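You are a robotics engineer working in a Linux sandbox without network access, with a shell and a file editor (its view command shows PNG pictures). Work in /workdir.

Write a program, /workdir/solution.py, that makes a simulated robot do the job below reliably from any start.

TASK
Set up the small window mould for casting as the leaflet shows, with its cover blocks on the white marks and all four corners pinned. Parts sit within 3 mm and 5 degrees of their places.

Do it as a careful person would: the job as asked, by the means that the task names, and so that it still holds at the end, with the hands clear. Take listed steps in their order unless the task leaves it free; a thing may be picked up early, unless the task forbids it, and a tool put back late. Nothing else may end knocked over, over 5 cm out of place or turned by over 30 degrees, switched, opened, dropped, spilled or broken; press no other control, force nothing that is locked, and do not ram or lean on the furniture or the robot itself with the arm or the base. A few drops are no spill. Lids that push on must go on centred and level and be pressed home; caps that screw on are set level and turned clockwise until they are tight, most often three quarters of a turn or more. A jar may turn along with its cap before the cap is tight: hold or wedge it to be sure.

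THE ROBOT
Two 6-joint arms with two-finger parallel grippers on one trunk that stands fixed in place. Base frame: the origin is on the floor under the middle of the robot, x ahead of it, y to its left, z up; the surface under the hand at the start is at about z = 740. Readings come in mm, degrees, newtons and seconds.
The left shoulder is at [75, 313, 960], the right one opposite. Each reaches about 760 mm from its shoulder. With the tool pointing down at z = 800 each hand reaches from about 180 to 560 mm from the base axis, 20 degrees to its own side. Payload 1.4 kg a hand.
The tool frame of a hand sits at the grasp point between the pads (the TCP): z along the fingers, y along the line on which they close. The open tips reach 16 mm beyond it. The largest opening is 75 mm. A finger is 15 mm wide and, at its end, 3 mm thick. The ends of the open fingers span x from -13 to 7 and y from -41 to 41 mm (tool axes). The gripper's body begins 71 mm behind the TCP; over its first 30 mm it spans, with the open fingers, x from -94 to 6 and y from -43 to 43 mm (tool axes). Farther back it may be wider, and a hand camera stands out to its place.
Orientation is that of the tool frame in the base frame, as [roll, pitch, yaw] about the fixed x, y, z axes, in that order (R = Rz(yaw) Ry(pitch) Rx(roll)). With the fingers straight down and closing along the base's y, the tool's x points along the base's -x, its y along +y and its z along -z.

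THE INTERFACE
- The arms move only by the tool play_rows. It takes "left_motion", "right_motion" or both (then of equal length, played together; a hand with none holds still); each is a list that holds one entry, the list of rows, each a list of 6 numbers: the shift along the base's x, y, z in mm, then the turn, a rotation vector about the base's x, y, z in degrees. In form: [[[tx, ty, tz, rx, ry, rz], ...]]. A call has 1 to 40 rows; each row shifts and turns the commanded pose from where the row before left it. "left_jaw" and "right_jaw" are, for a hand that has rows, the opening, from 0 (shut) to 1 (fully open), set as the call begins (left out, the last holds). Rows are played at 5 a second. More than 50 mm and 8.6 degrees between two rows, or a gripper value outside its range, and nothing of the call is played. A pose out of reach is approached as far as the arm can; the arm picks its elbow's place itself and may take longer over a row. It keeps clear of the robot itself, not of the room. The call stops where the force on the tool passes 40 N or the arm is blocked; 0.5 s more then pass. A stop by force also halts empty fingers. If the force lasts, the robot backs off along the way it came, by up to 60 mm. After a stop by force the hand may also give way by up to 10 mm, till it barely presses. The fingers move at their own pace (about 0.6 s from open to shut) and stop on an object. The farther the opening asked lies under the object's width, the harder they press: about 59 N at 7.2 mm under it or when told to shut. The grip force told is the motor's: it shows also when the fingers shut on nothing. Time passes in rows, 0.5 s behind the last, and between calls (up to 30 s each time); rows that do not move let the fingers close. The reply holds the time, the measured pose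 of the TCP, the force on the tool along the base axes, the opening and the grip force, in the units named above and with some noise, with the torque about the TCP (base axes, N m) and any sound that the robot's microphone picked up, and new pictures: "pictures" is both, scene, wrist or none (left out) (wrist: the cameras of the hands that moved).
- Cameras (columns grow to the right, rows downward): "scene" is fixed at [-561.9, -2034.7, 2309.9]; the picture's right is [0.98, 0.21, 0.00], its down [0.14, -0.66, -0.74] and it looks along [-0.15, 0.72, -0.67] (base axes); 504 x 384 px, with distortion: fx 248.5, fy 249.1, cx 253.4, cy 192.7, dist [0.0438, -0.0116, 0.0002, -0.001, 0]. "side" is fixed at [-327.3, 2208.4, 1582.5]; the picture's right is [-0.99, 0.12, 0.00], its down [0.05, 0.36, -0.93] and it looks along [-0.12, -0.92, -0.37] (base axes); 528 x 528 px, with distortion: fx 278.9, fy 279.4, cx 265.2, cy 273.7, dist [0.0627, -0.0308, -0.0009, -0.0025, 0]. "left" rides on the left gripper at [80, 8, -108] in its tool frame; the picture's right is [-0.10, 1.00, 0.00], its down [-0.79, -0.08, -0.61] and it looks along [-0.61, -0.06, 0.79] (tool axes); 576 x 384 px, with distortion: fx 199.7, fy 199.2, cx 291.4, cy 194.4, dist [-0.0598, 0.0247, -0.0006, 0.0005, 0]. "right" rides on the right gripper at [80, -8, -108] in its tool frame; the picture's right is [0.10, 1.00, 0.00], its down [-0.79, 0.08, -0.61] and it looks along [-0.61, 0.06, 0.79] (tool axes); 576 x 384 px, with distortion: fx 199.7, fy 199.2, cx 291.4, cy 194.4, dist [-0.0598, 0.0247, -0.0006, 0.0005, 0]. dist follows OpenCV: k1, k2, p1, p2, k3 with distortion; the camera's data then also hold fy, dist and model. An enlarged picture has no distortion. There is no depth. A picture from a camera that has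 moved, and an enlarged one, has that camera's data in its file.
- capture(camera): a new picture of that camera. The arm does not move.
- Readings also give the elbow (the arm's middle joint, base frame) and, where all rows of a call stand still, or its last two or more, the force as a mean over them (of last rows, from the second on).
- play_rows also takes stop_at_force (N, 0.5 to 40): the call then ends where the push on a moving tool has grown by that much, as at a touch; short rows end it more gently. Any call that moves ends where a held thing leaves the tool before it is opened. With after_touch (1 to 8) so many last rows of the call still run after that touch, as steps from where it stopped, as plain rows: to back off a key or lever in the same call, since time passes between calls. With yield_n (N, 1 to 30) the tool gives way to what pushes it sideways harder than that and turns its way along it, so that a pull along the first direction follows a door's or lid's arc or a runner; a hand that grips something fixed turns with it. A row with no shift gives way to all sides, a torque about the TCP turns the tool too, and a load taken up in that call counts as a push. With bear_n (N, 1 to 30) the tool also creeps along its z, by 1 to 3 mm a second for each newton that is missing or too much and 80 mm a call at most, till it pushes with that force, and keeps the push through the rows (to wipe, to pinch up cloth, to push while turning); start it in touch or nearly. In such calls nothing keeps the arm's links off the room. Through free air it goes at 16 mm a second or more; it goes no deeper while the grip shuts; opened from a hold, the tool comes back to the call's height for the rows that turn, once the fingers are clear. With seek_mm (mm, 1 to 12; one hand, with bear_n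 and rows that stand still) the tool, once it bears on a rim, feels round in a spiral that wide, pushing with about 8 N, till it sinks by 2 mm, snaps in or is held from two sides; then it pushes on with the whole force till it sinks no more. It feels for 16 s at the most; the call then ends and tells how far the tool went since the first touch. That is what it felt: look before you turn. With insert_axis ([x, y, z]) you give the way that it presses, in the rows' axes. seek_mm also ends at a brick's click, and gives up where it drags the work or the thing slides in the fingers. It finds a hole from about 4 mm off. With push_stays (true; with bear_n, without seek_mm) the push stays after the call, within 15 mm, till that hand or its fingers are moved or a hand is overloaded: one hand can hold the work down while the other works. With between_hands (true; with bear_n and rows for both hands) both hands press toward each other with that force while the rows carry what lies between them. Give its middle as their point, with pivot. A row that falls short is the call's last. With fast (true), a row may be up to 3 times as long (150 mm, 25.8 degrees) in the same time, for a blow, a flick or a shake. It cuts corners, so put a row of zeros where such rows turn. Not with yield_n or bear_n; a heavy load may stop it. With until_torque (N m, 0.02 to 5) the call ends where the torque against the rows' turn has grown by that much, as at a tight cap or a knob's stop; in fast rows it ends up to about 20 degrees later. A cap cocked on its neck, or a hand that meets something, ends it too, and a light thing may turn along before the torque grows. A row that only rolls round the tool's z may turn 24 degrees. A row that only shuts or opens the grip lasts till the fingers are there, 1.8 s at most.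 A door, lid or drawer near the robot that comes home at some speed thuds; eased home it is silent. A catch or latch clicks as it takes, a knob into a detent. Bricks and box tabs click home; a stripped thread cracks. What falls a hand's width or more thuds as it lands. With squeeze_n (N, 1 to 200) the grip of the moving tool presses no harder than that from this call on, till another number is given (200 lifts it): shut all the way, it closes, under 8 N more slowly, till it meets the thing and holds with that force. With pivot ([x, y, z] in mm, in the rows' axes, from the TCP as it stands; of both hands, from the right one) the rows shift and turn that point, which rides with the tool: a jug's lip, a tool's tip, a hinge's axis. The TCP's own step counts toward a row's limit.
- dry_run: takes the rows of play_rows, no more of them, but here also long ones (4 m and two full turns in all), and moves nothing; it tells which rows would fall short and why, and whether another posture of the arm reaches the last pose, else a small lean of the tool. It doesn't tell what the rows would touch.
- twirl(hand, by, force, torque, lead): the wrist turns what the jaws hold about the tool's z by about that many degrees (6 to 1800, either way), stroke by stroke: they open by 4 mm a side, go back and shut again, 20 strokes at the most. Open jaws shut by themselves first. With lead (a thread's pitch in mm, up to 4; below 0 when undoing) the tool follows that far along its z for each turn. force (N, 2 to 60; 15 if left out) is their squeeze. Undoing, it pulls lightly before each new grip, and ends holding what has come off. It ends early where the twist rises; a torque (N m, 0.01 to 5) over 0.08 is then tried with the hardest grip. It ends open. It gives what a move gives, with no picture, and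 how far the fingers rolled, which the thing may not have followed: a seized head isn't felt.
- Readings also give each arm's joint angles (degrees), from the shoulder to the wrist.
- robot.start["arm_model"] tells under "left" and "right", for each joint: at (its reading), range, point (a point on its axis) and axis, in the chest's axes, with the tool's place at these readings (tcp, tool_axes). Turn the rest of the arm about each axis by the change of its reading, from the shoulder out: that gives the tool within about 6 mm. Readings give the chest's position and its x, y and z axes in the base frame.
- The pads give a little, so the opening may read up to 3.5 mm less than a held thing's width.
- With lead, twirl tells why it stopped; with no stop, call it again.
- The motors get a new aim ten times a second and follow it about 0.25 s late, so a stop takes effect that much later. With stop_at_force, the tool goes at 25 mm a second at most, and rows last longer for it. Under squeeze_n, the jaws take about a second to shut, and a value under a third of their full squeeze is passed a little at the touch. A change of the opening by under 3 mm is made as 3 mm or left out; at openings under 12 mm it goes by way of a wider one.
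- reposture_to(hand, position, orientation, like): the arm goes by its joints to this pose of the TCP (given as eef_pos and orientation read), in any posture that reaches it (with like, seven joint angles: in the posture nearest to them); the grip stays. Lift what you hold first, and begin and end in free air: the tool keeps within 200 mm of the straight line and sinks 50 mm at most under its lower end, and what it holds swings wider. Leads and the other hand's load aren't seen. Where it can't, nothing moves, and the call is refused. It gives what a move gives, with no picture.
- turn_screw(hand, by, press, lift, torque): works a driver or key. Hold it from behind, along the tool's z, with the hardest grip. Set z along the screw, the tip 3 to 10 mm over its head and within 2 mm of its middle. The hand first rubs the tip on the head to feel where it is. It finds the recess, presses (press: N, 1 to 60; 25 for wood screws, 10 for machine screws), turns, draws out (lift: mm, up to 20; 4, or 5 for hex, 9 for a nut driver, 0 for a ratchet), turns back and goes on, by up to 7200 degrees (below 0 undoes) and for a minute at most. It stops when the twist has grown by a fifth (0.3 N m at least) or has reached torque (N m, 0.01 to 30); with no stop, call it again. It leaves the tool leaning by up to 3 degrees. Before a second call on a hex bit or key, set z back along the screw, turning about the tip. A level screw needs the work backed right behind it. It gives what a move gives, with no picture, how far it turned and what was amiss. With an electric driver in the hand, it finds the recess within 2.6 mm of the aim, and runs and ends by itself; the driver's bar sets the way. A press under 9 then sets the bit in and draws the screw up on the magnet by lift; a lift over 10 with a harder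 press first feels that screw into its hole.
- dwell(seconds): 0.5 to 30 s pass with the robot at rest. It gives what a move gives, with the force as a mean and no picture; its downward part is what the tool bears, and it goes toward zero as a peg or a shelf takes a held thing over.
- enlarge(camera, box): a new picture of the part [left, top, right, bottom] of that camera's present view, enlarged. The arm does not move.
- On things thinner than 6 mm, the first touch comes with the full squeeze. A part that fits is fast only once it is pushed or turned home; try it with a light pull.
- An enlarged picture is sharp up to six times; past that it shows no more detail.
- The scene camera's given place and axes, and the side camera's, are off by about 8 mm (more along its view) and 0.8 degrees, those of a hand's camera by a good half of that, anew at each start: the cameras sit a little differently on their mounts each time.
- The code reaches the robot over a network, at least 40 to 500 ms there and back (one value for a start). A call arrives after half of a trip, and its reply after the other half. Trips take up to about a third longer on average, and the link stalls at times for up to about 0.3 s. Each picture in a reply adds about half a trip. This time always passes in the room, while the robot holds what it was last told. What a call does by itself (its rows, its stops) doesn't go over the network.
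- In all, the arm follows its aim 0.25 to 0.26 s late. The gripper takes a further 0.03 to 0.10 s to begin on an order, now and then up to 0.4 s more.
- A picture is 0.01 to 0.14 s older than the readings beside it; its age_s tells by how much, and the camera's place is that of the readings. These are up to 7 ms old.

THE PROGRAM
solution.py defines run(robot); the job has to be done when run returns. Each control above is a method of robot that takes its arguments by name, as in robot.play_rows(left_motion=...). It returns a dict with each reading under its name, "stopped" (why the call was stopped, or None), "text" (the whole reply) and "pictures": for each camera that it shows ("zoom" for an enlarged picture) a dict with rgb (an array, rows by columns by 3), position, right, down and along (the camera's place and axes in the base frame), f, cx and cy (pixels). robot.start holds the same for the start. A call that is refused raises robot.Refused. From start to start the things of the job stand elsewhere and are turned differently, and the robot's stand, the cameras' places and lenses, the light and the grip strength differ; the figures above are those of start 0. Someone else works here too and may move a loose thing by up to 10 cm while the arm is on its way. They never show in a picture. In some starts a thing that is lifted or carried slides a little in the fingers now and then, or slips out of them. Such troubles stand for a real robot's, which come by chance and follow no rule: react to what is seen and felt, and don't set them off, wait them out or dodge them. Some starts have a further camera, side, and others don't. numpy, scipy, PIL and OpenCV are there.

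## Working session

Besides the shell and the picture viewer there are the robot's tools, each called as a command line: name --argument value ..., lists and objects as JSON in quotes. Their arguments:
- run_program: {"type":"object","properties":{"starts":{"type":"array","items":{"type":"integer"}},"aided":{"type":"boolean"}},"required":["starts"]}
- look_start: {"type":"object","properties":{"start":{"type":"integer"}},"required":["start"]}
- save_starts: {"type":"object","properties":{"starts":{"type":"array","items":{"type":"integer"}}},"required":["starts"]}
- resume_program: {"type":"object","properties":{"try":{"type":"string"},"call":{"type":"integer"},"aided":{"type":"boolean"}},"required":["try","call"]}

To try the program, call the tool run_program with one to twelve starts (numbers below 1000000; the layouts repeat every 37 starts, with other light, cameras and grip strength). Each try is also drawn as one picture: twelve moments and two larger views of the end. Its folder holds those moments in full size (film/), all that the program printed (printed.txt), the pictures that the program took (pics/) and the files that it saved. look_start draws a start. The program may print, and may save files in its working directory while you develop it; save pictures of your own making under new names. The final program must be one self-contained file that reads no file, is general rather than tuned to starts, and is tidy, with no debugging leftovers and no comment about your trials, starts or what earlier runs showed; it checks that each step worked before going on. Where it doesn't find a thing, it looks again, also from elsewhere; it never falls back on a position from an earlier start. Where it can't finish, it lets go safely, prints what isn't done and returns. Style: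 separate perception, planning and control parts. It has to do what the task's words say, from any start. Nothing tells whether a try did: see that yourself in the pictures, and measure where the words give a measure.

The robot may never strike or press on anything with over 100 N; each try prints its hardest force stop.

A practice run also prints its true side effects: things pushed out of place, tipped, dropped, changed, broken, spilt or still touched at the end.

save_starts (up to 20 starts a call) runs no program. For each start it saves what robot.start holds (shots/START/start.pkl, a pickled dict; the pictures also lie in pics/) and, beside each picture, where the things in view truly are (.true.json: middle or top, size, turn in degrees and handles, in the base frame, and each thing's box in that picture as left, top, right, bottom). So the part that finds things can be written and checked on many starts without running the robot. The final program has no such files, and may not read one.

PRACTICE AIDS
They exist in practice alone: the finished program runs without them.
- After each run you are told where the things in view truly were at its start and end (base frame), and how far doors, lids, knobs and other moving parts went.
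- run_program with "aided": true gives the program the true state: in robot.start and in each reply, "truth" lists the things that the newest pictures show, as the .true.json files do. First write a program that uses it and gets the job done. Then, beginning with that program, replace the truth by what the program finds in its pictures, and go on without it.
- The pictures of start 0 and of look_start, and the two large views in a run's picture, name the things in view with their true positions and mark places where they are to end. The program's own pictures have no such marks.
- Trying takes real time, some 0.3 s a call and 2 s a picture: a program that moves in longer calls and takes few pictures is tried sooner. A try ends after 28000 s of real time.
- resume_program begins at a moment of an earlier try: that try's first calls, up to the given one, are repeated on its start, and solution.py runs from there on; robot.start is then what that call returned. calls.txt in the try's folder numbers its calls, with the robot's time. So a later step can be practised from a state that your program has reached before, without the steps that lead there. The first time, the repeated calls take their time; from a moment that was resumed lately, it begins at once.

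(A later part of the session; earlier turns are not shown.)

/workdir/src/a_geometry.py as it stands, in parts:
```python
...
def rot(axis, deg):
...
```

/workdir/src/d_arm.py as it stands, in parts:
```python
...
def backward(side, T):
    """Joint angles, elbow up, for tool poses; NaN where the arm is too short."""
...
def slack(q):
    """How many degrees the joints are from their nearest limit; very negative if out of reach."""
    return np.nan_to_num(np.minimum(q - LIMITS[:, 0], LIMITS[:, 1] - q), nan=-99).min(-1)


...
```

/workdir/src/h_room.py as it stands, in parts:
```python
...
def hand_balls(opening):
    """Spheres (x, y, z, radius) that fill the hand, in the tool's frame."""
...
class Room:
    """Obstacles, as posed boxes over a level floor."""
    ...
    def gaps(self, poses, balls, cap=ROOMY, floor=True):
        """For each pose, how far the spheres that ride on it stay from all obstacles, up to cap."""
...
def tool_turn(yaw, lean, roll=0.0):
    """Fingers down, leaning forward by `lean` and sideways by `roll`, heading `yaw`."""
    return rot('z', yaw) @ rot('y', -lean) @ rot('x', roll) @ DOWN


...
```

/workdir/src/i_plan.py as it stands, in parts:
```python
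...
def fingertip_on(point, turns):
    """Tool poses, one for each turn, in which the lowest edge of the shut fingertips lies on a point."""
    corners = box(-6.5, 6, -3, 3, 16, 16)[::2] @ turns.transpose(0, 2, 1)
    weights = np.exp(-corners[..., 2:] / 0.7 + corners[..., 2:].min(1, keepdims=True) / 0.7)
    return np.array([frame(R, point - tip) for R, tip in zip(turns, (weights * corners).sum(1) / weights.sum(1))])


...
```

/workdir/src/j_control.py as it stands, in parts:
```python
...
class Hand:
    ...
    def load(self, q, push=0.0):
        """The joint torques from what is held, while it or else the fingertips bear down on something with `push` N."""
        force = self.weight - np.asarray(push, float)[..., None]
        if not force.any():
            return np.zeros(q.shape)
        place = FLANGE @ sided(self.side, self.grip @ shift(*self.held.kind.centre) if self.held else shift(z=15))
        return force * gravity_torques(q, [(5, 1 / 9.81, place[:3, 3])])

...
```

```bash
cd /workdir && cat dev/hooks.py dev/res.sh dev/mk.py dev/xres.py dev/s.py; cat src/h_room.py
```

```text
import pickle,contextlib,time,traceback,sys
cv2.setNumThreads(1); np.set_printoptions(precision=1,suppress=True,linewidth=200)
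WALL=collections.Counter(); DATA=[]; JOB=[None]; SPY=[None]; WORLD=[None]
TN={'cover block':'cover block','ribbed rod':'ribbed rod','grille bar':'short grille bar','core frame':'core frame','long wall':'long mould wall','short wall':'short mould wall','corner pin':'corner pin','bar rest':'bar rest','pin block':'pin block'}
def pack(p): return {k:(cv2.imencode('.jpg',np.ascontiguousarray(v[:,:,::-1]),[1,97])[1] if k=='rgb' else v) for k,v in p.items()}
class Spy:
    def __init__(s,r): s.r=r; s.start=r.start; s.Refused=r.Refused; s.n=0; s.t=0; s.pics=[]; s.truth=r.start.get('truth'); s.world(s.truth)
    def world(s,truth):
        for t in truth or []:
            if t['name']=='mould pallet' and WORLD[0] is None: WORLD[0]=inv(flat(*t['centre'][:2],745,wrap(t['yaw']+90,180)))
    def __getattr__(s,name):
        def call(**k):
            w=time.time(); out=getattr(s.r,name)(**k); key=name+'P'*bool(k.get('pictures')); WALL[key]+=time.time()-w; WALL['n'+key]+=1; s.n+=1; s.t=out.get('t',s.t)
            if out.get('stopped'): print('STOP',s.n,out['stopped'])
            for l in out['text'].split('\n'):
                if 'out of reach' in l or 'short by' in l: print('SHORTROW',s.n,l[:400],[(h,out[h+'_eef_pos'],out[h+'_joint angles']) for h in SIDES if l.startswith(h)])
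            snd=[l for l in out['text'].split('\n') if 'sound' in l.lower() or 'heard' in l.lower()]
            if snd: print('SOUND',s.n,snd)
            if k.get('pictures'): s.pics=[]; s.truth=out.get('truth'); s.world(s.truth)
            s.pics+=list((out.get('pictures') or {}).values()); s.last=out
            return out
        return call
def terr(thing):
    T=[t for t in SPY[0].truth or [] if t['name']==TN.get(thing.kind.name)]
    if not T or WORLD[0] is None: return ''
    c=carry(thing.pose,(thing.kind.shape.corners.min(0)+thing.kind.shape.corners.max(0))/2)
    t=min(T,key=lambda t:norm(carry(WORLD[0],t['centre'])-c)); return f" err{c-carry(WORLD[0],t['centre'])} yaw{wrap(yaw_of(thing.pose)-t['yaw']-yaw_of(WORLD[0]),180):.0f} tilt{t['tilt']}"
def state(): return [(t.kind.name,t.pose,t.goal is not None) for t in JOB[0].things]
def hook(owner,name):
    def deco(f):
        old=getattr(owner,name) if owner else globals()[name]
        new=lambda *a,**k: f(old,*a,**k)
        setattr(owner,name,new) if owner else globals().__setitem__(name,new)
    return deco
@hook(Hand,'shoot')
def _(old,self,focus=()):
    shot=old(self,focus); shot.n=self.robot.n
    shot.rec=dict(n=self.robot.n,side=self.side,q=self.q,opening=self.opening,pics=[pack(p) for p in self.robot.pics],truth=self.robot.truth,camera0=shot.camera,cov0=shot.cov,seat=self.model.seat,
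                  held=self.held and (self.held.kind.name,self.grip),things=state(),measures=[])
    DATA.append(shot.rec); return shot
@hook(Scout,'__init__')
def _(old,self,robot): JOB[0]=self; old(self,robot)
@hook(Scout,'look')
def _(old,self,hand,focus=()):
    shot=old(self,hand,focus); shot.rec.update(camera=shot.camera,cov=shot.cov,fixed=shot.fixed,hands=[(p,m) for _,p,m in shot.hands],things=state())
    if self.is_bare: print(f'    look {shot.n} {hand.side[0]} '+(f"fix{untwist(inv(shot.rec['camera0'])@shot.camera)}" if shot.fixed else 'free'))
    return shot
@hook(None,'measure')
def _(old,shot,thing,things,cov,starts=None):
    before,c0=thing.pose,thing.centre; cam=shot.camera; scov=shot.cov; fit,cov2=old(shot,thing,things,cov,starts)
    shot.rec['measures'].append(dict(index=things.index(thing),before=before,after=thing.pose,cov=cov,starts=starts,camera=cam,camera2=shot.camera,scov=scov))
    print(f'      measure n{fit.count} sup{fit.support:.2f} sc{fit.score:.0f} d{np.r_[thing.centre-c0,step(before,thing.pose)[3:]]} sig{np.sqrt(np.diag(cov2))[:3]} cam{carry(shot.camera@inv(cam),c0)-c0}'+terr(thing)); return fit,cov2
@hook(Hand,'settle')
def _(old,self,*a,**k):
    n=self.robot.n; miss=old(self,*a,**k); print(f'    settle {self.robot.n} x{self.robot.n-n} {miss}'); return miss
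@hook(Scout,'take_stock')
def _(old,self,chart,kind,rests):
    n=len(self.things); ok=old(self,chart,kind,rests); print(f'  stock {kind.name}',[(*t.centre[:2].round(),*np.round(t.dev,2)) for t in self.things[n:]].__repr__().replace('np.float64','').replace('np.float32',''),'' if ok else 'SHORT'); return ok
@hook(Worker,'carry_out')
def _(old,self,m):
    f=lambda P:f"{carry(P,m.thing.kind.centre)[:2].round()} lean{180-lean_of(P@m.grasp.tool):.0f}"
    print(f'MOVE {SPY[0].n} {m.thing.kind.name} {m.hand.side} risk{m.risk:.1f} {f(m.start)} -> {f(m.end)} '+('goal' if m.goal is not None else 'stage' if m.grasp.width else 'drag')+f' grip{carry(inv(m.grasp.tool),m.thing.kind.centre)} askew{int(m.grasp.rough)}'); old(self,m)
    print(f'  CHECK {SPY[0].n} off {m.thing.centre-carry(m.end,m.thing.kind.centre)}',np.array(m.thing.misfit(m.end)))
@hook(Worker,'pick')
def _(old,self,m): old(self,m); print(f'  picked {SPY[0].n} opening {m.hand.opening}')
@hook(Worker,'lower')
def _(old,self,hand,tools,press):
    ok=old(self,hand,tools,press); print(f'  lower {SPY[0].n} {ok} {step(tools[-1],hand.tools(hand.q,hand.weight if press else 0))}'); return ok
@hook(Job,'judge')
def _(old,self,thing,goal,strict):
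    ok=old(self,thing,goal,strict)
    if not ok and not self.move or self.move and self.move.thing is not thing: print(f'REVIEW {SPY[0].n} {thing.kind.name} {ok} {thing.centre-carry(goal,thing.kind.centre)}',np.array(thing.misfit(goal)))
    return ok
KINDS={k.name:k for k in STEPS+(RACK,PIN_BLOCK,MOULD,TRUNK,BENCH_BACK)}
def freeze(J):
    gi=lambda t,g:None if g is None else [x is g for x in t.kind.goals].index(True)
    return dict(n=SPY[0].n,world=WORLD[0],things=[(t.kind.name,t.pose,gi(t,t.goal),gi(t,t.bound_for)) for t in J.things],bare=J.is_bare and J.is_bare.args,
        lost=[(t.kind.name,t.pose) for t in J.lost],doubtful=[J.things.index(t) for t in J.doubtful if t in J.things],
        hands=[{**{k:v for k,v in h.__dict__.items() if k not in('robot','model','held')},'model':dict(h.model.__dict__,sightings=list(h.model.sightings)),'held':h.held and J.things.index(h.held)} for h in J.hands],
        rest={k:v for k,v in J.__dict__.items() if k in('rng','floor')})
def thaw(S,robot):
    J=Job.__new__(Job); J.__dict__.update(S['rest']); JOB[0]=J; WORLD[0]=S['world']; J.things=[]; J.hands=[]; J.robot=robot
    for n,P,g,*b in S['things']:
        t=Thing(KINDS[n],P); t.goal,t.bound_for=(None if x is None else t.kind.goals[x] for x in (g,(b or [None])[0])); J.things.append(t)
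    J.trunk,J.mould=J.things[:2]; J.is_bare=S['bare'] and functools.partial(look_up,*S['bare'])
    J.planner,J.move,J.setbacks=Planner(J),None,collections.Counter(); J.lost=[Thing(KINDS[n],P) for n,P in S.get('lost',[])]; J.doubtful=[J.things[i] for i in S.get('doubtful',[])]
    for d in S['hands']:
        h=Hand.__new__(Hand); h.__dict__.update(d); h.robot=robot; h.model=ArmModel.__new__(ArmModel); h.model.__dict__.update(d['model']); h.held=d['held'] and J.things[d['held']]; J.hands.append(h)
    return J
@hook(Job,'review')
def _(old,self):
    pickle.dump(freeze(self),open(f'state{SPY[0].n:04d}.pkl','wb')); print(f'STATE {SPY[0].n} cpu {time.process_time():.0f}')
    if sum(self.setbacks.values())>DEV_SETBACKS or SPY[0].n>DEV_CALLS: raise RuntimeError('dev limit')
    return old(self)
@hook(Job,'free_hands')
def _(old,self):
    if any(h.held or h.adrift for h in self.hands): print('RECOVER',SPY[0].n,[(h.held and h.held.kind.name,h.adrift,h.opening) for h in self.hands])
    old(self)
DEV_SETBACKS=9; DEV_CALLS=1500
_run=run; PROFILE=False
def run(robot):
    import cProfile; prof=cProfile.Profile(time.process_time) if PROFILE else cProfile.Profile(); PROFILE and prof.enable()
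    t0=time.process_time(); spy=SPY[0]=Spy(robot)
    with open('log.txt','w',buffering=1) as f, contextlib.redirect_stdout(f):
        try: (globals().get('experiment') or _run)(spy)
        except Exception as e: print('EXC',repr(e),[f'{x.name}:{x.lineno}' for x in traceback.extract_tb(e.__traceback__) if x.name not in('_','<lambda>')])
        finally:
            J=JOB[0]; print('calls',spy.n,'t',spy.t,'cpu',round(time.process_time()-t0),'placed',sum(t.goal is not None for t in J.things))
            prof.disable(); prof.dump_stats('prof.out'); print('wall',{k:round(v) for k,v in WALL.items()})
            pickle.dump(freeze(J),open('last.pkl','wb'))
            pickle.dump(dict(shots=DATA,models={h.side:h.model.__dict__ for h in J.hands},things=state(),world=WORLD[0]),open('data.pkl','wb'))
    print(''.join(open('log.txt').readlines()[-3:]))
#!/bin/bash
# res.sh RUN CALL : builds a solution that goes on from the saved state
printf "def experiment(robot):\n    S=pickle.load(open('/workdir/runs/$1/state%04d.pkl','rb')); robot.n=S['n']; finish(thaw(S,robot))\n" $2 > dev/xres.py
python dev/mk.py dev/hooks.py dev/xres.py
# builds solution.py = src (+ dev add-ons given as arguments)
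import sys,glob
src=''.join(open(f).read() for f in sorted(glob.glob('src/*.py')))
for f in sys.argv[1:]: src+='\n'+open(f).read()
compile(src,'solution.py','exec'); open('solution.py','w').write(src); print('built',src.count('\n'),'lines')
PROFILE=True
STEPS=(FRAME,LONG_WALL,SHORT_WALL,PIN)
# compact summary of logs: python dev/s.py RUN [starts...]   (K=kind filter)
import sys,glob,re,os
run=sys.argv[1]; K=os.environ.get('K','')
for d in sorted(glob.glob(f'runs/{run}_start*'),key=lambda d:int(d.split('start')[1])):
    if sys.argv[2:] and d.split('start')[1] not in sys.argv[2:]: continue
    out=[]; cur=None; err=''
    for l in open(d+'/log.txt'):
        l=l.rstrip(); c=lambda s:re.sub(r'\s+',' ',s).replace('[ ','[').replace(' ]',']').replace('. ',' ').replace('.]',']').replace('.,',',')
        if l.startswith('MOVE'):
            m=re.match(r'MOVE (\d+) (\w+) (\w+) (\w)\w+ risk(\S+) (\[.*?\]) lean(\d+) -> (\[.*?\]) lean(\d+) (\w+).*askew(\d)',l)
            out.append(f"{m[1]} {m[3] if m[3]!='wall' else m[2]} {m[4]}{m[5]}{'*'*int(m[11])} {c(m[6])}{m[7]}>{c(m[8])}{m[9]}{'' if m[10]=='goal' else ' '+m[10]}")
        elif l.startswith('      measure'): err=c(l[l.find(' err'):]).split(' yaw')[0] if ' err' in l else ''
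        elif l.startswith('  lower'):
            if 'False' in l: out[-1]+=' F'+c(l.split('False ')[1]).rsplit(' ',3)[0]+']'
        elif l.startswith('  CHECK') and not out[-1][0].isdigit(): out.append('  '+c(l))
        elif l.startswith('  CHECK'): out[-1]+=' ok' if float(c(l).split('[')[-1].split()[0])<2 and float(c(l).split()[-1][:-1])<3 else ' OFF'+c(l.split('off ')[1])+err
        elif l.startswith('  stock'):
            if 'SHORT' in l or out: out.append('  '+c(l)[:90])
        elif l.startswith(('    ','STATE','  picked')): pass
        elif l.startswith(('wall {','STOP','RECOVER')): pass
        else: out.append('  '+c(l)[:200])
    if K: out=[o for o in out if o.startswith(' ') or any(k in o.split()[1] for k in K.split(','))]
    if os.environ.get('B'): out=[o for o in out if not(o.endswith(' ok') and ' F[' not in o)]
    print('==',d.split('_')[1]); print('\n'.join(out))

# ============================================================================ planning: free space and routes

@functools.lru_cache(64)
def hand_balls(opening):
    """Spheres (x, y, z, radius) that fill the hand, in the tool's frame."""
    rows = ((13.5, 1.7, -5.5), (10.5, 2, -8), (6.5, 2.4, -10.5), (2, 2.8, -15), (-3, 3.2, -19), (-9, 4, -23), (-17, 5.3, -32),
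            (-27, 8, -40), (-41, 11.5, -56), (-57, 14, -78))
    finger = [(x, r, z, r) for z, r, far in rows for x in np.linspace(far, 6.5 - r, 4 if z > 5 else 5)]
    finger += [(x, y, 15.5, 0) for x in (6, -6.5) for y in (0, 2.5)] + [(-84, y, -52, 10) for y in (5, 18)]
    finger = np.array(finger) + (0, opening / 2, 0, 0)
    body = [(x, y, -86, 19) for x in (-79, -56, -32, -9) for y in (-34, -11, 11, 34)]
    body += [(x, y, z, 9) for x in (-90, 2) for y in (-43, 43) for z in (-75, -97)]
    body += [(-44, 0, -125, 36), (-44, 0, -166, 45), (60, 0, -126, 14), (25, 0, -126, 14)]
    body += [(89, y, -124, 17) for y in (-16, 0, 16)]
    return np.vstack([finger, finger * (1, -1, 1, 1), body])


def held_balls(kind, grip):
    return np.c_[carry(grip, kind.outline), np.zeros(len(kind.outline))]


def arm_boxes(model, q):
    """An arm's upper arm, forearm and hand as (pose, boxes)."""
    links = link_frames(q)
    return [(model.stand @ sided(model.side, links[1]), np.array([[(-55, -55, 0), (55, 55, 264)]])),
            (model.stand @ sided(model.side, links[2]), np.array([[(-115, -60, -60), (60, 60, 315)]])),
            (model.tool(q), np.array([[(-115, -75, -230), (127, 75, 35)]]))]


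class Room:
    """Obstacles, as posed boxes over a level floor."""

    ROOMY = 25.0

    def __init__(self, posed_boxes, floor=TABLE):
        self.floor, self.boxes = floor, []
        for pose, boxes in posed_boxes:
            for low, high in boxes:
                corners = carry(pose, box(*np.c_[low, high].ravel()))
                self.boxes.append((inv(pose @ shift(*(low + high) / 2)), (high - low) / 2, corners.min(0), corners.max(0)))

    def gaps(self, poses, balls, cap=ROOMY, floor=True):
        """For each pose, how far the spheres that ride on it stay from all obstacles, up to cap."""
        centres = (poses[:, :3, :3] @ balls[:, :3].T + poses[:, :3, 3:]).transpose(1, 0, 2).reshape(3, -1).astype(np.float32)
        radii = np.tile(balls[:, 3], len(poses)).astype(np.float32)
        gap = np.minimum(centres[2] - radii - (self.floor if floor else -np.inf), cap)
        lows, highs = centres - (radii + cap), centres + (radii + cap)
        least, most = lows.min(1), highs.max(1)
        for back, half, low, high in self.boxes:
            if (least < high).all() and (most > low).all():
                near = np.flatnonzero((lows[2] < high[2]) & (highs[0] > low[0]) & (lows[0] < high[0])
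                                      & (highs[1] > low[1]) & (lows[1] < high[1]))
                outside = np.abs(carry(back, centres[:, near].T)) - half
                distance = norm(np.maximum(outside, 0), axis=1) + np.minimum(outside.max(1, initial=-99), 0)
                gap[near] = np.minimum(gap[near], distance - radii[near])
        return gap.reshape(len(poses), -1).min(1)


BODY = Room([(np.eye(4), TRUNK.boxes)])


def body_gaps(side, qs, balls, cap=Room.ROOMY):
    """How far the hand is from where its controller, which goes by the readings, halts it before the trunk."""
    poses, gaps = forward(side, qs), np.full(len(qs), float(cap))
    near = poses[:, 0, 3] < 350
    if near.any():
        gaps[near] = BODY.gaps(poses[near], balls, cap + 8) - 8
    return gaps


def moved(poses, by):
    poses = np.array(poses)
    poses[..., :3, 3] += by
    return poses


def stride(poses, qs):
    """The size of the steps between neighbouring poses: mm, with turns counted in."""
    chord = norm(np.diff(poses[:, :3, :3], axis=0), axis=(1, 2)) / np.sqrt(8)
    return np.max([norm(np.diff(poses[:, :3, 3], axis=0), axis=1), 10 * np.degrees(np.arcsin(np.minimum(chord, 1))),
                   5 * np.abs(np.diff(qs, axis=0)).max(1)], axis=0)


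def plan_route(hand, room, balls, goal, rng, least=4.0):
    """Joint readings from where the hand is to the goal readings, with the gap at each, or None.

    A lazily checked roadmap of poses around both ends and between them. Narrow stretches cost more,
    and so do, as the search goes on, the legs that are still unchecked.
    """
    ends = np.array([hand.q, goal])
    A, B = hand.tools(ends)

    def gaps_at(qs):
        return np.minimum(room.gaps(hand.tools(qs), balls), body_gaps(hand.side, qs, balls))

    least = min(least, gaps_at(ends).min() - 0.7)
    for spread in (1.0, 2.5):
        vias = [moved(T, heading * length) for T in (A, B) for length in (35, 75, 130)
                for heading in (Z, X, -T[:3, 2], unit(X + Z), unit(X + Y + Z), unit(X - Y + Z))]
        vias += [moved(T, rng.normal(size=3) * (25, 25, 10)) for T in (A, B) for _ in range(int(8 * (spread - 1)))]
        for share in rng.uniform(size=int(16 * spread ** 2)):
            via = moved(stepped(A, step(A, B) * share), rng.normal(size=3) * (45, 45, 0) * spread)
            vias.append(moved(via, (0, 0, max(rng.uniform(90, 130 + 70 * spread) - via[2, 3], 0))))
        nodes = hand.joints(np.array(vias))
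        nodes = nodes[slack(nodes) > 2]
        nodes = np.vstack([ends, nodes[gaps_at(nodes) > least] if len(nodes) else nodes])
        places = hand.tools(nodes)[:, :3, 3]
        lengths = 15 + np.maximum(norm(places[:, None] - places, axis=2), 5 * np.abs(nodes[:, None] - nodes).max(2))
        costs, checked = np.full(lengths.shape, np.nan), {}
        for count in range(250):
            guess = np.where(np.isnan(costs), lengths * (1 + count / 8), costs)
            total, before = dijkstra(np.where(np.isfinite(guess), guess, 0), indices=1, return_predecessors=True)
            if not np.isfinite(total[0]):
                break
            chain = [0]
            while chain[-1] != 1:
                chain.append(before[chain[-1]])
            legs = list(zip(chain, chain[1:]))
            fresh = [leg for leg in legs if leg not in checked]
            if not fresh:
                return tuple(np.concatenate([checked[leg][k] for leg in legs]) for k in (0, 1))
            i, j = fresh[-(count % 2)]
            qs = np.linspace(nodes[i], nodes[j], int(lengths[i, j] / 7) + 2)
            gaps = gaps_at(qs)
            checked[i, j], checked[j, i] = (qs, gaps), (qs[::-1], gaps[::-1])
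            tight = np.mean((1 - gaps / Room.ROOMY) ** 2)
            costs[i, j] = costs[j, i] = lengths[i, j] * (1 + 12 * tight) if gaps.min() > least else np.inf
    return None


# ============================================================================ planning: where to look from

DOWN = np.diag([-1.0, 1.0, -1.0])


def tool_turn(yaw, lean, roll=0.0):
    """Fingers down, leaning forward by `lean` and sideways by `roll`, heading `yaw`."""
    return rot('z', yaw) @ rot('y', -lean) @ rot('x', roll) @ DOWN


def viewpoints(hand, room, targets, distances, rng, count=600, least=20.0):
    """Random, reachable and free tool poses whose camera has one of the targets in front of the fingers."""
    shoulder, poses = hand.model.shoulder_place, []
    for target in targets[rng.integers(len(targets), size=count)]:
        heading = np.degrees(np.arctan2(*(target - shoulder)[1::-1]))
        R = tool_turn(heading + rng.uniform(-80, 80), rng.uniform(-35, 45), rng.normal() * 14)
        gaze = unit(np.array([rng.normal() * 0.25, rng.uniform(-0.6, -0.25), 1]))
        poses.append(frame(R, target - R @ carry(hand.model.seat, gaze * rng.uniform(*distances))))
    poses = np.array(poses)
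    poses = poses[slack(hand.joints(poses)) > 7]
    if len(poses):
        poses = poses[room.gaps(poses, hand_balls(40), cap=least + 1) > least]
    return poses[body_gaps(hand.side, hand.joints(poses), hand_balls(40), 9) > 8] if len(poses) else poses
```

```bash
cd /workdir && B=1 python dev/s.py 033 | head -120; grep -n "MOVE 225" -A 40 runs/033_start5/log.txt | cut -c1-220 | head -60
```

```text
== start3
183 rod r4.8 [-54 -417]28>[92 0]24 F[1.2 0.6 5] ok
  REVIEW 222 cover block True [-0.6 -1.2 -0] [1.3 0.3]
  REVIEW 226 cover block True [0.6 0.9 0] [1.1 0.9]
  REVIEW 263 cover block True [1.4 -0.7 -0] [1.6 0.4]
  REVIEW 267 cover block True [0.6 1.1 -0] [1.3 0.4]
384 frame l8.6 [262 45]42>[0 0]42
  the left arm stopped: stopped in row 6 (left hand): the held thing left the tool; the commanded pose is now the measured one
   stock core frame [((237.0), (20.0), (0.9), (0.49))]
  REVIEW 409 cover block True [-0.6 -1.1 0] [1.2 0.7]
  REVIEW 413 cover block True [0.5 0.8 0] [0.9 0.5]
  REVIEW 417 ribbed rod True [-0.1 0.4 -0] [0.4 0.3]
  REVIEW 422 grille bar True [0.1 -0.4 0] [0.2 0]
  REVIEW 427 grille bar True [-0.9 0.2 0] [0.9 0.3]
  REVIEW 432 grille bar True [-0 0 -0] [0.1 0.3]
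  REVIEW 437 grille bar True [-0.5 -0.2 -0] [0.5 0.2]
537 short l7.9 [-41 319]0>[-182 -23]0 stage F[1.9 -1 6.2] OFF[2.2 1.4 0.2] [2.6 0.3]
630 pin l11.9 [253 360]34>[58 218]34 stage OFF[-5.9 0.5 0.1] [5.9 1.4]
652 pin l5.4 [52 218]39>[128 -164]52 OFF[-0.2 3.7 -0.1] [3.7 0.9]
  a corner pin is off its place
682 pin r4.5 [127 -160]8>[128 -164]8 F[-0.2 2 0]
  a pose is out of the right arm's reach
726 pin r5.1 [127 -160]23>[128 -164]24
  a corner pin is not where it was
   stock corner pin [] SHORT
   stock corner pin [] SHORT
753 pin l9.6 [152 280]40>[128 164]62
  the left arm stopped: stopped in row 4 (left hand): the held thing left the tool; the commanded pose is now the measured one
   stock corner pin [((153.0), (261.0), (0.85), (0.97))] SHORT
772 pin l8.1* [295 260]50>[280 344]50 drag
  a corner pin is not where it was
   stock corner pin [((296.0), (270.0), (0.8), (0.89))] SHORT
790 pin l6.9* [238 208]40>[215 189]40 drag
  a corner pin is not where it was
   stock corner pin [] SHORT
   stock corner pin [((227.0), (218.0), (0.97), (0.78))] SHORT
816 pin l6.2* [153 261]20>[130 280]20 drag
  a corner pin is not where it was
   stock corner pin [((144.0), (264.0), (0.78), (0.95))] SHORT
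861 pin l8.1* [296 270]50>[281 354]50 drag
  a corner pin is not where it was
   stock corner pin [] SHORT
   stock corner pin [] SHORT
  no corner pin can be taken to its place
  EXC RuntimeError('dev limit') ['run:2331', 'run:2224', 'finish:2214', 'work:2181']
  calls 886 t 3002.6 cpu 255 placed 16
== start5
125 block r11.1 [194 -273]18>[7 -23]18 stage OFF[3.5 1.3 0.2] [3.7 0.3] err[0.7 0.2 0.7]
175 block r11.4 [193 -178]24>[4 3]24 stage OFF[2.3 -0.1 0.1] [2.3 0.8] err[0.7 -0.2 0.6]
225 block r8.4* [393 -231]63>[308 -231]63 drag
  a cover block is not where it was
   stock cover block [((392.0), (-233.0), (0.77), (0.82))]
245 block r8.1* [392 -233]63>[307 -233]63 drag
  a cover block is not where it was
   stock cover block [((392.0), (-233.0), (0.8), (0.81))]
265 block r8.1* [392 -233]63>[307 -233]63 drag
  a cover block is not where it was
   stock cover block [((392.0), (-233.0), (0.8), (0.82))]
283 block r8.1* [392 -233]63>[307 -233]63 drag
  a cover block is not where it was
   stock cover block [((391.0), (-233.0), (0.86), (0.82))]
301 block r8.0* [391 -233]63>[306 -233]63 drag
  a cover block is not where it was
   stock cover block [((392.0), (-232.0), (0.81), (0.83))]
319 block r8.2* [392 -232]63>[307 -232]63 drag
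  a cover block is not where it was
   stock cover block [((393.0), (-231.0), (0.83), (0.84))]
339 block r8.3* [393 -231]63>[308 -231]63 drag
  a cover block is not where it was
   stock cover block [((394.0), (-231.0), (0.68), (0.8))]
359 block r8.5* [394 -231]63>[309 -231]63 drag
  a cover block is not where it was
   stock cover block [((392.0), (-231.0), (0.84), (0.83))]
379 block r8.2* [392 -231]63>[307 -231]63 drag
  a pose is out of the right arm's reach
387 block r9.0* [397 -232]68>[312 -232]68 drag
  a cover block is not where it was
  EXC RuntimeError('dev limit') ['run:2331', 'run:2224', 'finish:2214', 'work:2181']
  calls 399 t 1408.9 cpu 119 placed 3
== start9
201 block r6.5 [282 -394]36>[92 -100]36 F[10.1 3.8 10.2] F[6.2 2.5 7.7] OFF[-1.8 2.5 0.1] [3.1 1.8] err[-0.3 -0.5 0.6]
  a cover block is off its place
  REVIEW 308 cover block True [-0.6 -0.4 0.1] [0.7 0.6]
  REVIEW 312 cover block True [1.6 -0.1 0] [1.6 1]
  REVIEW 356 cover block True [-0.1 0.5 0.1] [0.5 0.6]
  REVIEW 360 cover block True [1.4 -0.2 0.1] [1.4 0.5]
399 bar r3.9 [-72 -364]0>[0 22]0 OFF[2 0.4 -0] [2 0.3] err[0 0.4 0.4]
  a grille bar is off its place
492 bar r6.3 [370 -87]55>[0 -22]36
  a grille bar is not where it was
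   stock grille bar [((142.0), (11.0), (0.57), (0.61))]
515 bar l3.9 [148 11]15>[0 -22]0
  a grille bar is not where it was
   stock grille bar [((29.0), (-78.0), (0.92), (0.72))]
  no grille bar can be taken to its place
  no grille bar can be taken to its place
  EXC RuntimeError('dev limit') ['run:2331', 'run:2224', 'finish:2214', 'work:2181']
  calls 533 t 1561.7 cpu 127 placed 9
== start12
129 block r4.4 [212 -336]6>[92 100]6 OFF[1.9 1.2 0.1] [2.3 0.6] err[0.4 0.2 0.6]
  a cover block is off its place
  REVIEW 225 cover block True [-0.4 0.3 0] [0.6 0.2]
  REVIEW 229 cover block True [0 0.5 0.1] [0.5 0.5]
  REVIEW 266 cover block True [-0.4 -0.5 0] [0.6 0.2]
  REVIEW 270 cover block True [-0.5 -0.6 0] [0.8 0.4]
279 bar r3.9 [-86 -355]0>[0 66]0 OFF[2 0 0] [2 0.2] err[-0 0 0.4]
309 bar r3.9 [-89 -317]0>[0 22]0 OFF[-3.5 0.1 -0] [3.5 0.3] err[0.5 0.1 0.4]
  a grille bar is off its place
611 pin l5.6 [-19 520]42>[-128 -164]48
  a corner pin is not where it was
   stock corner pin [((-6.0), (511.0), (0.95), (0.83))]
655 pin r5.8 [171 142]51>[-128 164]40 F[-6.1 5.6 21.6]
  a corner pin is not where it was
   stock corner pin [] SHORT
   stock corner pin [] SHORT
743 pin l12.6 [-150 500]18>[185 80]18 stage OFF[3.2 -0.2 0.1] [3.2 0.8] err[-1 0.9 0.2]
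800 pin l11.8 [304 347]15>[180 49]0 stage OFF[-2.3 0.7 0.4] [2.4 0.5] err[-0.2 -0.1 0.4]
824 pin l5.8 [178 49]39>[-128 164]52 F[-0.6 -6.7 22.7] ok
   stock corner pin [((-113.0), (263.0), (0.93), (0.91))]
  calls 958 t 2956.7 cpu 234 placed 19
104:MOVE 225 cover block right risk8.4 [ 393. -231.] lean63 -> [ 308. -231.] lean63 drag grip[-1.1 11.8 18.5] askew1
105-    settle 228 x1 [ 1.6 -0.3 -0.9 -0.1  0.  -0.1]
106-    look 230 r free
107-      measure n47 sup1.00 sc21 d[ 1.  -2.7 -0.   0.  -0.  -0.2] sig[1.3 1.8 0.3] cam[0.2 0.6 1. ] err[ 1.4 -2.1  0.5] yaw0 tilt0
108-    settle 233 x3 [ 1.   0.5 -0.9  0.1 -0.  -0.1]
109-a cover block is not where it was
110-STATE 237 cpu 93
111-    look 239 r fix[ 0.3 -1.7  0.8  0.1  0.   0.3]
112-    look 241 r fix[ 0.5 -0.2  0.7 -0.   0.1 -0. ]
113-    look 243 r free
114-    look 245 r free
115-  stock cover block [((392.0), (-233.0), (0.77), (0.82))] 
116-MOVE 245 cover block right risk8.1 [ 392. -233.] lean63 -> [ 307. -233.] lean63 drag grip[-1.1 11.8 18.5] askew1
117-    settle 248 x1 [-1.   1.7 -2.4 -0.1  0.3  0.1]
118-    look 250 r free
119-      measure n58 sup1.00 sc25 d[ 1.  -2.  -0.  -0.  -0.   1.2] sig[1.3 1.7 0.3] cam[0.1 0.4 0.5] err[-0.5 -2.7  0.5] yaw0 tilt0
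120-    settle 253 x3 [ 0.2  0.2  1.  -0.1  0.1 -0. ]
121-a cover block is not where it was
122-STATE 257 cpu 96
123-    look 259 r fix[-0.2 -1.   0.2 -0.1 -0.   0.2]
124-    look 261 r free
125-    look 263 r free
126-    look 265 r fix[2.5 0.2 0.4 0.3 0.2 0.1]
127-  stock cover block [((392.0), (-233.0), (0.8), (0.81))] 
128-MOVE 265 cover block right risk8.1 [ 392. -233.] lean63 -> [ 307. -233.] lean63 drag grip[-1.1 11.8 18.5] askew1
129-    settle 268 x1 [-0.4 -0.1 -0.7 -0.1  0.   0.1]
130-    look 270 r free
131-      measure n46 sup1.00 sc21 d[ 1.3 -2.3 -0.  -0.  -0.  -0.4] sig[1.3 1.8 0.3] cam[0.1 0.5 0.6] err[ 0.3 -3.   0.5] yaw0 tilt0
132-    settle 271 x1 [-0.5  0.7 -0.6 -0.1  0.2  0.1]
133-a cover block is not where it was
134-STATE 275 cpu 100
135-    look 277 r fix[ 0.8 -1.9 -0.8  0.7  0.1 -0. ]
136-    look 279 r free
137-    look 281 r fix[ 0.1 -0.6 -0.  -0.1 -0.1  0.1]
138-    look 283 r free
139-  stock cover block [((392.0), (-233.0), (0.8), (0.82))] 
140-MOVE 283 cover block right risk8.1 [ 392. -233.] lean63 -> [ 307. -233.] lean63 drag grip[-1.1 11.8 18.5] askew1
141-    settle 286 x1 [ 0.2  0.3  2.6  0.2 -0.4 -0.1]
142-    look 288 r free
143-      measure n25 sup1.00 sc11 d[ 1.9 -3.  -0.   0.  -0.   0.7] sig[1.4 1.9 0.3] cam[0.  0.6 0.5] err[-0.3 -4.2  0.5] yaw0 tilt0
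144-    settle 289 x1 [ 0.3 -0.5  0.6 -0.   0.  -0. ]
```

```bash
cd /workdir && cat dev/p1.py; sed -n 1,200p src/d_arm.py | head -100
```

```text
import sys; sys.path.insert(0,'dev')
from lib import *
class FakeHand:
    STIFFNESS=Hand.STIFFNESS; held=None; q=PARKED
    def __init__(s,m): s.model=m; s.side=m.side
def fake(things,hands):
    J=Scout.__new__(Scout); J.things,J.hands,J.rng,J.floor,J.is_bare=things,hands,np.random.default_rng(0),TABLE,lambda f:np.ones(f.shape[:2]); return J
def simulate(things,hands,steps=None):
    J=fake(things,hands); P=Planner(J); out=[]
    for k in STEPS:
        if str(STEPS.index(k)) not in (steps or os.environ.get('K','0123456')):
            for t,g in zip(J.all_of(k),k.goals): t.pose=g; t.goal=g
            continue
        line=k.name.split()[0][:5]+':'; t0=time.time()
        for _ in range(14):
            loose=[t for t in J.all_of(k) if t.goal is None]
            if not J.open_goals(k) or not loose: break
            m=P.next_move(k)
            if m is None:
                line+=' FAIL['+' '.join('%.0f,%.0f:%.1f'%(*t.centre[:2],Stand(P.rooms(t),k,t.pose,entry_of(t)).risks.min()) for t in loose)+']'
                for t,g in zip(loose,J.open_goals(k)): t.pose=g; t.goal=g
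                break
            lean=lambda T:180-lean_of(T@m.grasp.tool)
            line+=f' {m.hand.side[0]}{m.risk:.1f}({lean(m.start):.0f},{lean(m.end):.0f})'+('DRAG' if not m.grasp.width else '*' if m.grasp.rough else '')+('' if m.thing.kind is k else m.thing.kind.name)+('' if m.goal is not None else '>%.0f,%.0f'%tuple(m.end[:2,3]))
            m.thing.pose=m.end; m.thing.goal=m.goal
        out.append(line+(f' {time.time()-t0:.0f}s' if time.time()-t0>5 else ''))
    return out
def scene(s):
    D=pickle.load(open(RUNS[s]+'/data.pkl','rb'))
    return [Thing(KINDS[n],P) for n,P in pickle.load(open(f'dev/found{s}.pkl','rb'))],[FakeHand(m) for m in models_of(D).values()]
if __name__=='__main__':
  for s in map(int,sys.argv[1:]): print(s,' | '.join(simulate(*scene(s))),flush=True)
# ============================================================================ the arm's model

LINKS = (((60, -300, 960), 2), ((20, 0, 0), 1), ((0, 0, 264), 1), ((-60, 0, 245), 1), ((0, 0, 74), 0), ((0, 0, 0), 1))
FLANGE = frame(rot('x', -90), (44, 166.3, 0))
LIMITS = np.array([(-145, 170), (-85, 115), (25, 172), (-86, 86), (4, 176), (-116, 116)], float)
LINK_MASSES = ((1, 1.47, (0, 0, 132)), (2, 1.0, (-55, 0, 122)), (3, 0.47, (-20, 0, 55)), (4, 0.4, (0, 0, 0)),
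               (5, 0.9, (4, 76, 0)))
MIRROR = np.outer([1, -1, 1, 1], [1, -1, 1, 1])
SIDES = ('left', 'right')
PARKED = np.array([-55, 5, 105, 70, 90, 0.0])


def link_frames(q):
    """The frames of the right arm's six links for joint angles q (any leading dimensions)."""
    cos, sin = np.cos(np.radians(q)), np.sin(np.radians(q))
    T, frames = np.eye(4), []
    for j, (place, axis) in enumerate(LINKS):
        A = np.empty(q.shape[:-1] + (4, 4))
        A[...] = frame(p=place)
        a, b = (axis + 1) % 3, (axis + 2) % 3
        A[..., a, a], A[..., b, b], A[..., b, a], A[..., a, b] = cos[..., j], cos[..., j], sin[..., j], -sin[..., j]
        T = T @ A
        frames.append(T)
    return frames


def sided(side, T):
    """The left arm is the mirror image of the right one."""
    return T * MIRROR if side == 'left' else T


def forward(side, q):
    return sided(side, link_frames(q)[-1] @ FLANGE)


def backward(side, T):
    """Joint angles, elbow up, for tool poses; NaN where the arm is too short."""
    T = sided(side, T)
    wrist = T[..., :3, 3] - 44 * T[..., :3, 0] - 166.3 * T[..., :3, 2] - LINKS[0][0]
    q1 = np.arctan2(wrist[..., 1], wrist[..., 0])
    (xx, xy, xz), (zx, zy, zz) = ((np.cos(q1) * v[..., 0] + np.sin(q1) * v[..., 1],
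                                   np.cos(q1) * v[..., 1] - np.sin(q1) * v[..., 0], v[..., 2])
                                  for v in (T[..., 0], T[..., 2]))
    q5 = np.arccos(np.clip(zy, -1, 1))
    pitch = np.arctan2(zx, zz) % (2 * np.pi)
    q6 = np.arctan2(np.sin(q5) * xy - np.cos(q5) * (np.sin(pitch) * xx + np.cos(pitch) * xz),
                    np.cos(pitch) * xx - np.sin(pitch) * xz)
    out = np.hypot(wrist[..., 0], wrist[..., 1]) - 20 - 74 * np.sin(pitch)
    up = wrist[..., 2] - 74 * np.cos(pitch)
    upper, fore = 264, np.hypot(60, 245)
    bend = (out ** 2 + up ** 2 - upper ** 2 - fore ** 2) / (2 * upper * fore)
    bend = np.where(np.abs(bend) < 1, np.arccos(np.clip(bend, -1, 1)), np.nan)
    q2 = np.arctan2(out, up) - np.arctan2(fore * np.sin(bend), upper + fore * np.cos(bend))
    q3 = bend + np.arctan2(60, 245)
    return np.degrees(np.stack([q1, q2, q3, pitch - q2 - q3, q5, q6], -1))


def slack(q):
    """How many degrees the joints are from their nearest limit; very negative if out of reach."""
    return np.nan_to_num(np.minimum(q - LIMITS[:, 0], LIMITS[:, 1] - q), nan=-99).min(-1)


def gravity_torques(q, masses):
    """N m on each joint from masses given as (link, kg, place on that link)."""
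    frames = link_frames(q)
    torques, moment, carried = np.zeros(q.shape), 0.0, 0.0
    for j in range(5, 0, -1):
        for _, mass, place in (entry for entry in masses if entry[0] == j):
            moment, carried = moment + mass * (frames[j][..., :2, :3] @ place + frames[j][..., :2, 3]), carried + mass
        arm, axis = moment - carried * frames[j][..., :2, 3], frames[j][..., :2, LINKS[j][1]]
        torques[..., j] = 0.00981 * (axis[..., 1] * arm[..., 0] - axis[..., 0] * arm[..., 1])
    return torques


class ArmModel:
    """Where an arm's tool and camera truly are in the mould's frame, learnt from pictures of the mould.

    The unknowns: the shoulder's place, each joint's zero, flex under torque and gain, the camera's seat.
    """

    MEAN = np.r_[0, 0, -2.5, 0, -0.85, 0, 0, 0.8, 0, 0, 0, 0, 0, 0.03, 0.03, 0.38, 0.5, 0.3, -0.1, 0.1, 0, 0, -0.1, 0, np.zeros(6)]
    SPREAD = np.r_[30, 30, 5, 0.4, 0.5, 5, 0.3, 0.6, 1.0, 2.8, 2.2, 4.5, 0.01, 0.06, 0.1, 0.3, 0.5, 0.5,
                   0.15, 0.35, 0.25, 0.35, 0.3, 0.12, 3.5, 3.5, 5.5, 0.35, 0.4, 0.45]
    PLAY = np.array([0.08, 0.05, 0.05, 0.1, 0.15, 0.15])
    MID_ANGLES, MID_TORQUES = np.array([0, 40, 80, 50, 90, 0]), np.array([0, 9, 6, 0.3, 0, 0])

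    def __init__(self, side, camera_seat):
        self.side, self.nominal_seat = side, camera_seat
        self.shoulder = sided(side, frame(p=LINKS[0][0]))
        self.robot_place = np.eye(4)
        self.x, self.cov = self.MEAN.copy(), np.diag(self.SPREAD ** 2)
        self.sightings = []

    def _stand(self, place):
        return self.robot_place @ self.shoulder @ twist(place) @ inv(self.shoulder)

    def _strains(self, q, load):
        """What each joint's zero, flex and gain are multiplied by."""
        torques = gravity_torques(q, LINK_MASSES) + load - self.MID_TORQUES
        return np.stack([np.ones(q.shape), torques, (q - self.MID_ANGLES) / 50], -2)
```

```bash
cd /workdir && export OMP_NUM_THREADS=1 && cat dev/layouts.py | head -30; cat > dev/r2.py <<'E'
import sys; sys.path.insert(0,'dev')
from lib import *
L=pickle.load(open('dev/layouts.pkl','rb')); print(type(L), list(L[0][:2]) if isinstance(L[0],list) else L[0].keys())
room=Room([],740.)
for spin in (0,20,30,45,60,75,90,-20,-30,-45,-60,-75,-90,110,-110):
    line=f'{spin:5d}'
    for lean in (30,40,45,50,55,60,65,70,75):
        R=tool_turn(0,lean)@rot('z',spin); best=0
        rs=np.arange(560,800,2.)
        tools=np.array([fingertip_on(np.array([60+r,-300,748.]),R[None])[0] for r in rs])
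        ok=slack(backward('right',tools))>2
        gap=room.gaps(tools[:1],hand_balls(0))[0]
        line+=f' {rs[ok].max() if ok.any() else 0:4.0f}/{gap:3.0f}'
    print(line)
E
python dev/r2.py
```

```text
import pickle,json,glob,numpy as np,cv2
W=380;H=300
def px(x,y): return (int(W/2-y*0.25),int(H-20-x*0.25))
tiles=[]
for s in range(37):
    seen={}
    for f in glob.glob(f'shots/{s}/pics/*.true.json'):
        for t in json.load(open(f))['things']:
            seen[(t['name'],tuple(t['centre']))]=t
    im=np.full((H,W,3),255,np.uint8)
    for sy in (300,-300):
        for r in (490,620,720): cv2.circle(im,px(60,sy),int(r*.25),(210,210,210),1)
    out=[]
    for t in seen.values():
        c=t['centre'];a=np.radians(t['yaw']);sx,sy,sz=t['size']
        col={'long':(255,0,0),'short mould':(0,150,0),'core':(0,200,255),'corner':(0,0,255),'cover':(90,90,90),'ribbed':(0,60,140),'short grille':(150,150,150)}
        col=[v for k,v in col.items() if t['name'].startswith(k)][0]
        u=np.array([np.cos(a),np.sin(a)]);v=np.array([-u[1],u[0]])
        P=[px(*(np.array(c[:2])+i*u*sx/2+j*v*sy/2)) for i,j in((1,1),(1,-1),(-1,-1),(-1,1))]
        cv2.fillPoly(im,[np.array(P)],col)
        sh=np.array([60,-300 if c[1]<0 else 300]); r=np.hypot(*(np.array(c[:2])-sh))
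        if t['name'] in('cover block','corner pin','core frame') : out.append(f"{t['name'][:6]} {r:.0f}"+(f" t{t['tilt']}" if t['name']=='corner pin' or t['tilt'] else ''))
        if 'wall' in t['name']: out.append(f"{t['name'][:1]}{t['yaw']:.0f}"+(f" t{t['tilt']}" if t['tilt'] else ''))
    print(s,len(seen),sorted(out))
    cv2.putText(im,str(s),(5,20),0,.6,(0,0,0));cv2.rectangle(im,(0,0),(W-1,H-1),(0,0,0))
    tiles.append(im)
tiles+=[tiles[0]*0]*3
cv2.imwrite('pics/lay.png',np.vstack([np.hstack(tiles[k*5:k*5+5]) for k in range(8)]))Traceback (most recent call last):
  File "/workdir/dev/r2.py", line 3, in <module>
    L=pickle.load(open('dev/layouts.pkl','rb')); print(type(L), list(L[0][:2]) if isinstance(L[0],list) else L[0].keys())
                                                                                                             ^^^^^^^^^
AttributeError: 'tuple' object has no attribute 'keys'
```

```bash
cd /workdir && export OMP_NUM_THREADS=1 && sed -i '3d' dev/r2.py && cat >> dev/r2.py <<'E'
import json,glob
for s in range(37):
    seen={}
    for f in glob.glob(f'shots/{s}/pics/*.true.json'):
        for t in json.load(open(f))['things']: seen[(t['name'],tuple(t['centre']))]=t
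    out=[]
    for t in seen.values():
        c=np.array(t['centre']); r=min(np.hypot(*(c[:2]-(60,sy))) for sy in (300,-300))
        if t['name'] in('cover block','corner pin') and r>630 or t['name']=='core frame' and r>600: out.append(f"{t['name'].split()[1]} {r:.0f}@{c[0]:.0f},{c[1]:.0f} y{t['yaw']:.0f} t{t['tilt']}")
    if out: print(s,out)
E
python dev/r2.py
```

```text
    0  616/  8  658/  8  678/  8  696/  8  712/  3  728/-11  740/-25  750/-39  758/-53
   20  618/  8  660/  8  680/  8  698/  8  714/  4  728/-11  740/-25  750/-39  758/-53
   30  620/  8  662/  8  680/  8  698/  8  714/  7  728/ -7  740/-21  750/-35  758/-49
   45  626/  9  666/  9  686/  9  702/  9  718/  9  732/  2  742/-11  752/-25  756/-38
   60  634/  9  674/  9  692/  9  708/  9  722/  9  734/  9  744/  2  752/-11  756/-24
   75  644/  8  682/  9  700/  9  714/  9  728/  9  740/  9  748/  3  754/ -5  756/-14
   90  656/  9  692/  9  708/  9  722/  9  734/  9  744/  9  752/  1  756/ -7  756/-16
  -20  618/  8  660/  8  680/  8  698/  8  714/  4  728/-11  740/-25  750/-39  758/-53
  -30  620/  8  662/  8  680/  8  698/  8  714/  7  728/ -7  740/-21  750/-35  758/-49
  -45  626/  9  666/  9  686/  9  702/  9  718/  9  732/  2  742/-11  752/-25  756/-38
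  -60  634/  9  674/  9  692/  9  708/  9  722/  9  734/  9  744/  2  752/-11  756/-24
  -75  644/  8  682/  9  700/  9  714/  9  728/  9  740/  9  748/  3  754/ -5  756/-14
  -90  656/  9  692/  9  708/  9  722/  9  734/  9  744/  9  752/  1  756/ -7  756/-16
  110  668/  9  702/  9  718/  9  730/  7  742/ -3  750/-13  754/-23  758/-32  756/-41
 -110  668/  9  702/  9  718/  9  730/  7  742/ -3  750/-13  754/-23  758/-32  756/-41
1 ['block 639@678,-461 y-5 t0', 'frame 695@695,-17 y-100 t0']
3 ['frame 682@692,44 y-83 t0', 'pin 667@726,270 y-7 t91']
4 ['frame 688@704,59 y-88 t0', 'pin 665@720,219 y-4 t91']
5 ['block 733@773,-132 y-149 t0', 'frame 614@638,94 y-84 t0']
7 ['frame 608@594,-9 y97 t0']
8 ['frame 643@641,-25 y79 t0']
9 ['frame 660@654,12 y-93 t0']
10 ['frame 647@637,8 y-80 t0']
11 ['block 694@726,-104 y-27 t0', 'block 633@641,-50 y-151 t0', 'frame 609@635,100 y-90 t0']
13 ['frame 631@618,5 y-90 t0']
14 ['frame 609@605,-29 y-88 t0']
15 ['block 707@746,-129 y93 t0', 'block 663@720,-242 y18 t0', 'frame 681@703,76 y-90 t0', 'pin 718@772,396 y-97 t91']
16 ['block 638@697,-343 y91 t0', 'frame 736@745,32 y-94 t0', 'pin 749@808,257 y-52 t91', 'pin 677@737,285 y70 t91']
17 ['frame 609@635,100 y-90 t0']
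19 ['block 634@680,-167 y15 t0', 'frame 656@685,100 y-90 t0']
20 ['block 667@662,-12 y97 t0', 'pin 635@684,419 y154 t91']
21 ['block 639@665,-94 y14 t0']
24 ['block 678@721,-147 y45 t0']
25 ['frame 620@641,84 y-97 t0', 'pin 673@731,347 y47 t91']
27 ['frame 625@632,48 y-86 t0', 'pin 635@683,424 y76 t91']
28 ['frame 657@653,-16 y-92 t0']
29 ['frame 707@708,-17 y90 t0', 'pin 668@728,306 y-48 t91']
32 ['block 668@716,-173 y-123 t0', 'block 641@697,-367 y-22 t0', 'frame 712@710,9 y-90 t0']
34 ['block 663@695,-109 y73 t0', 'frame 673@685,50 y-90 t0']
```

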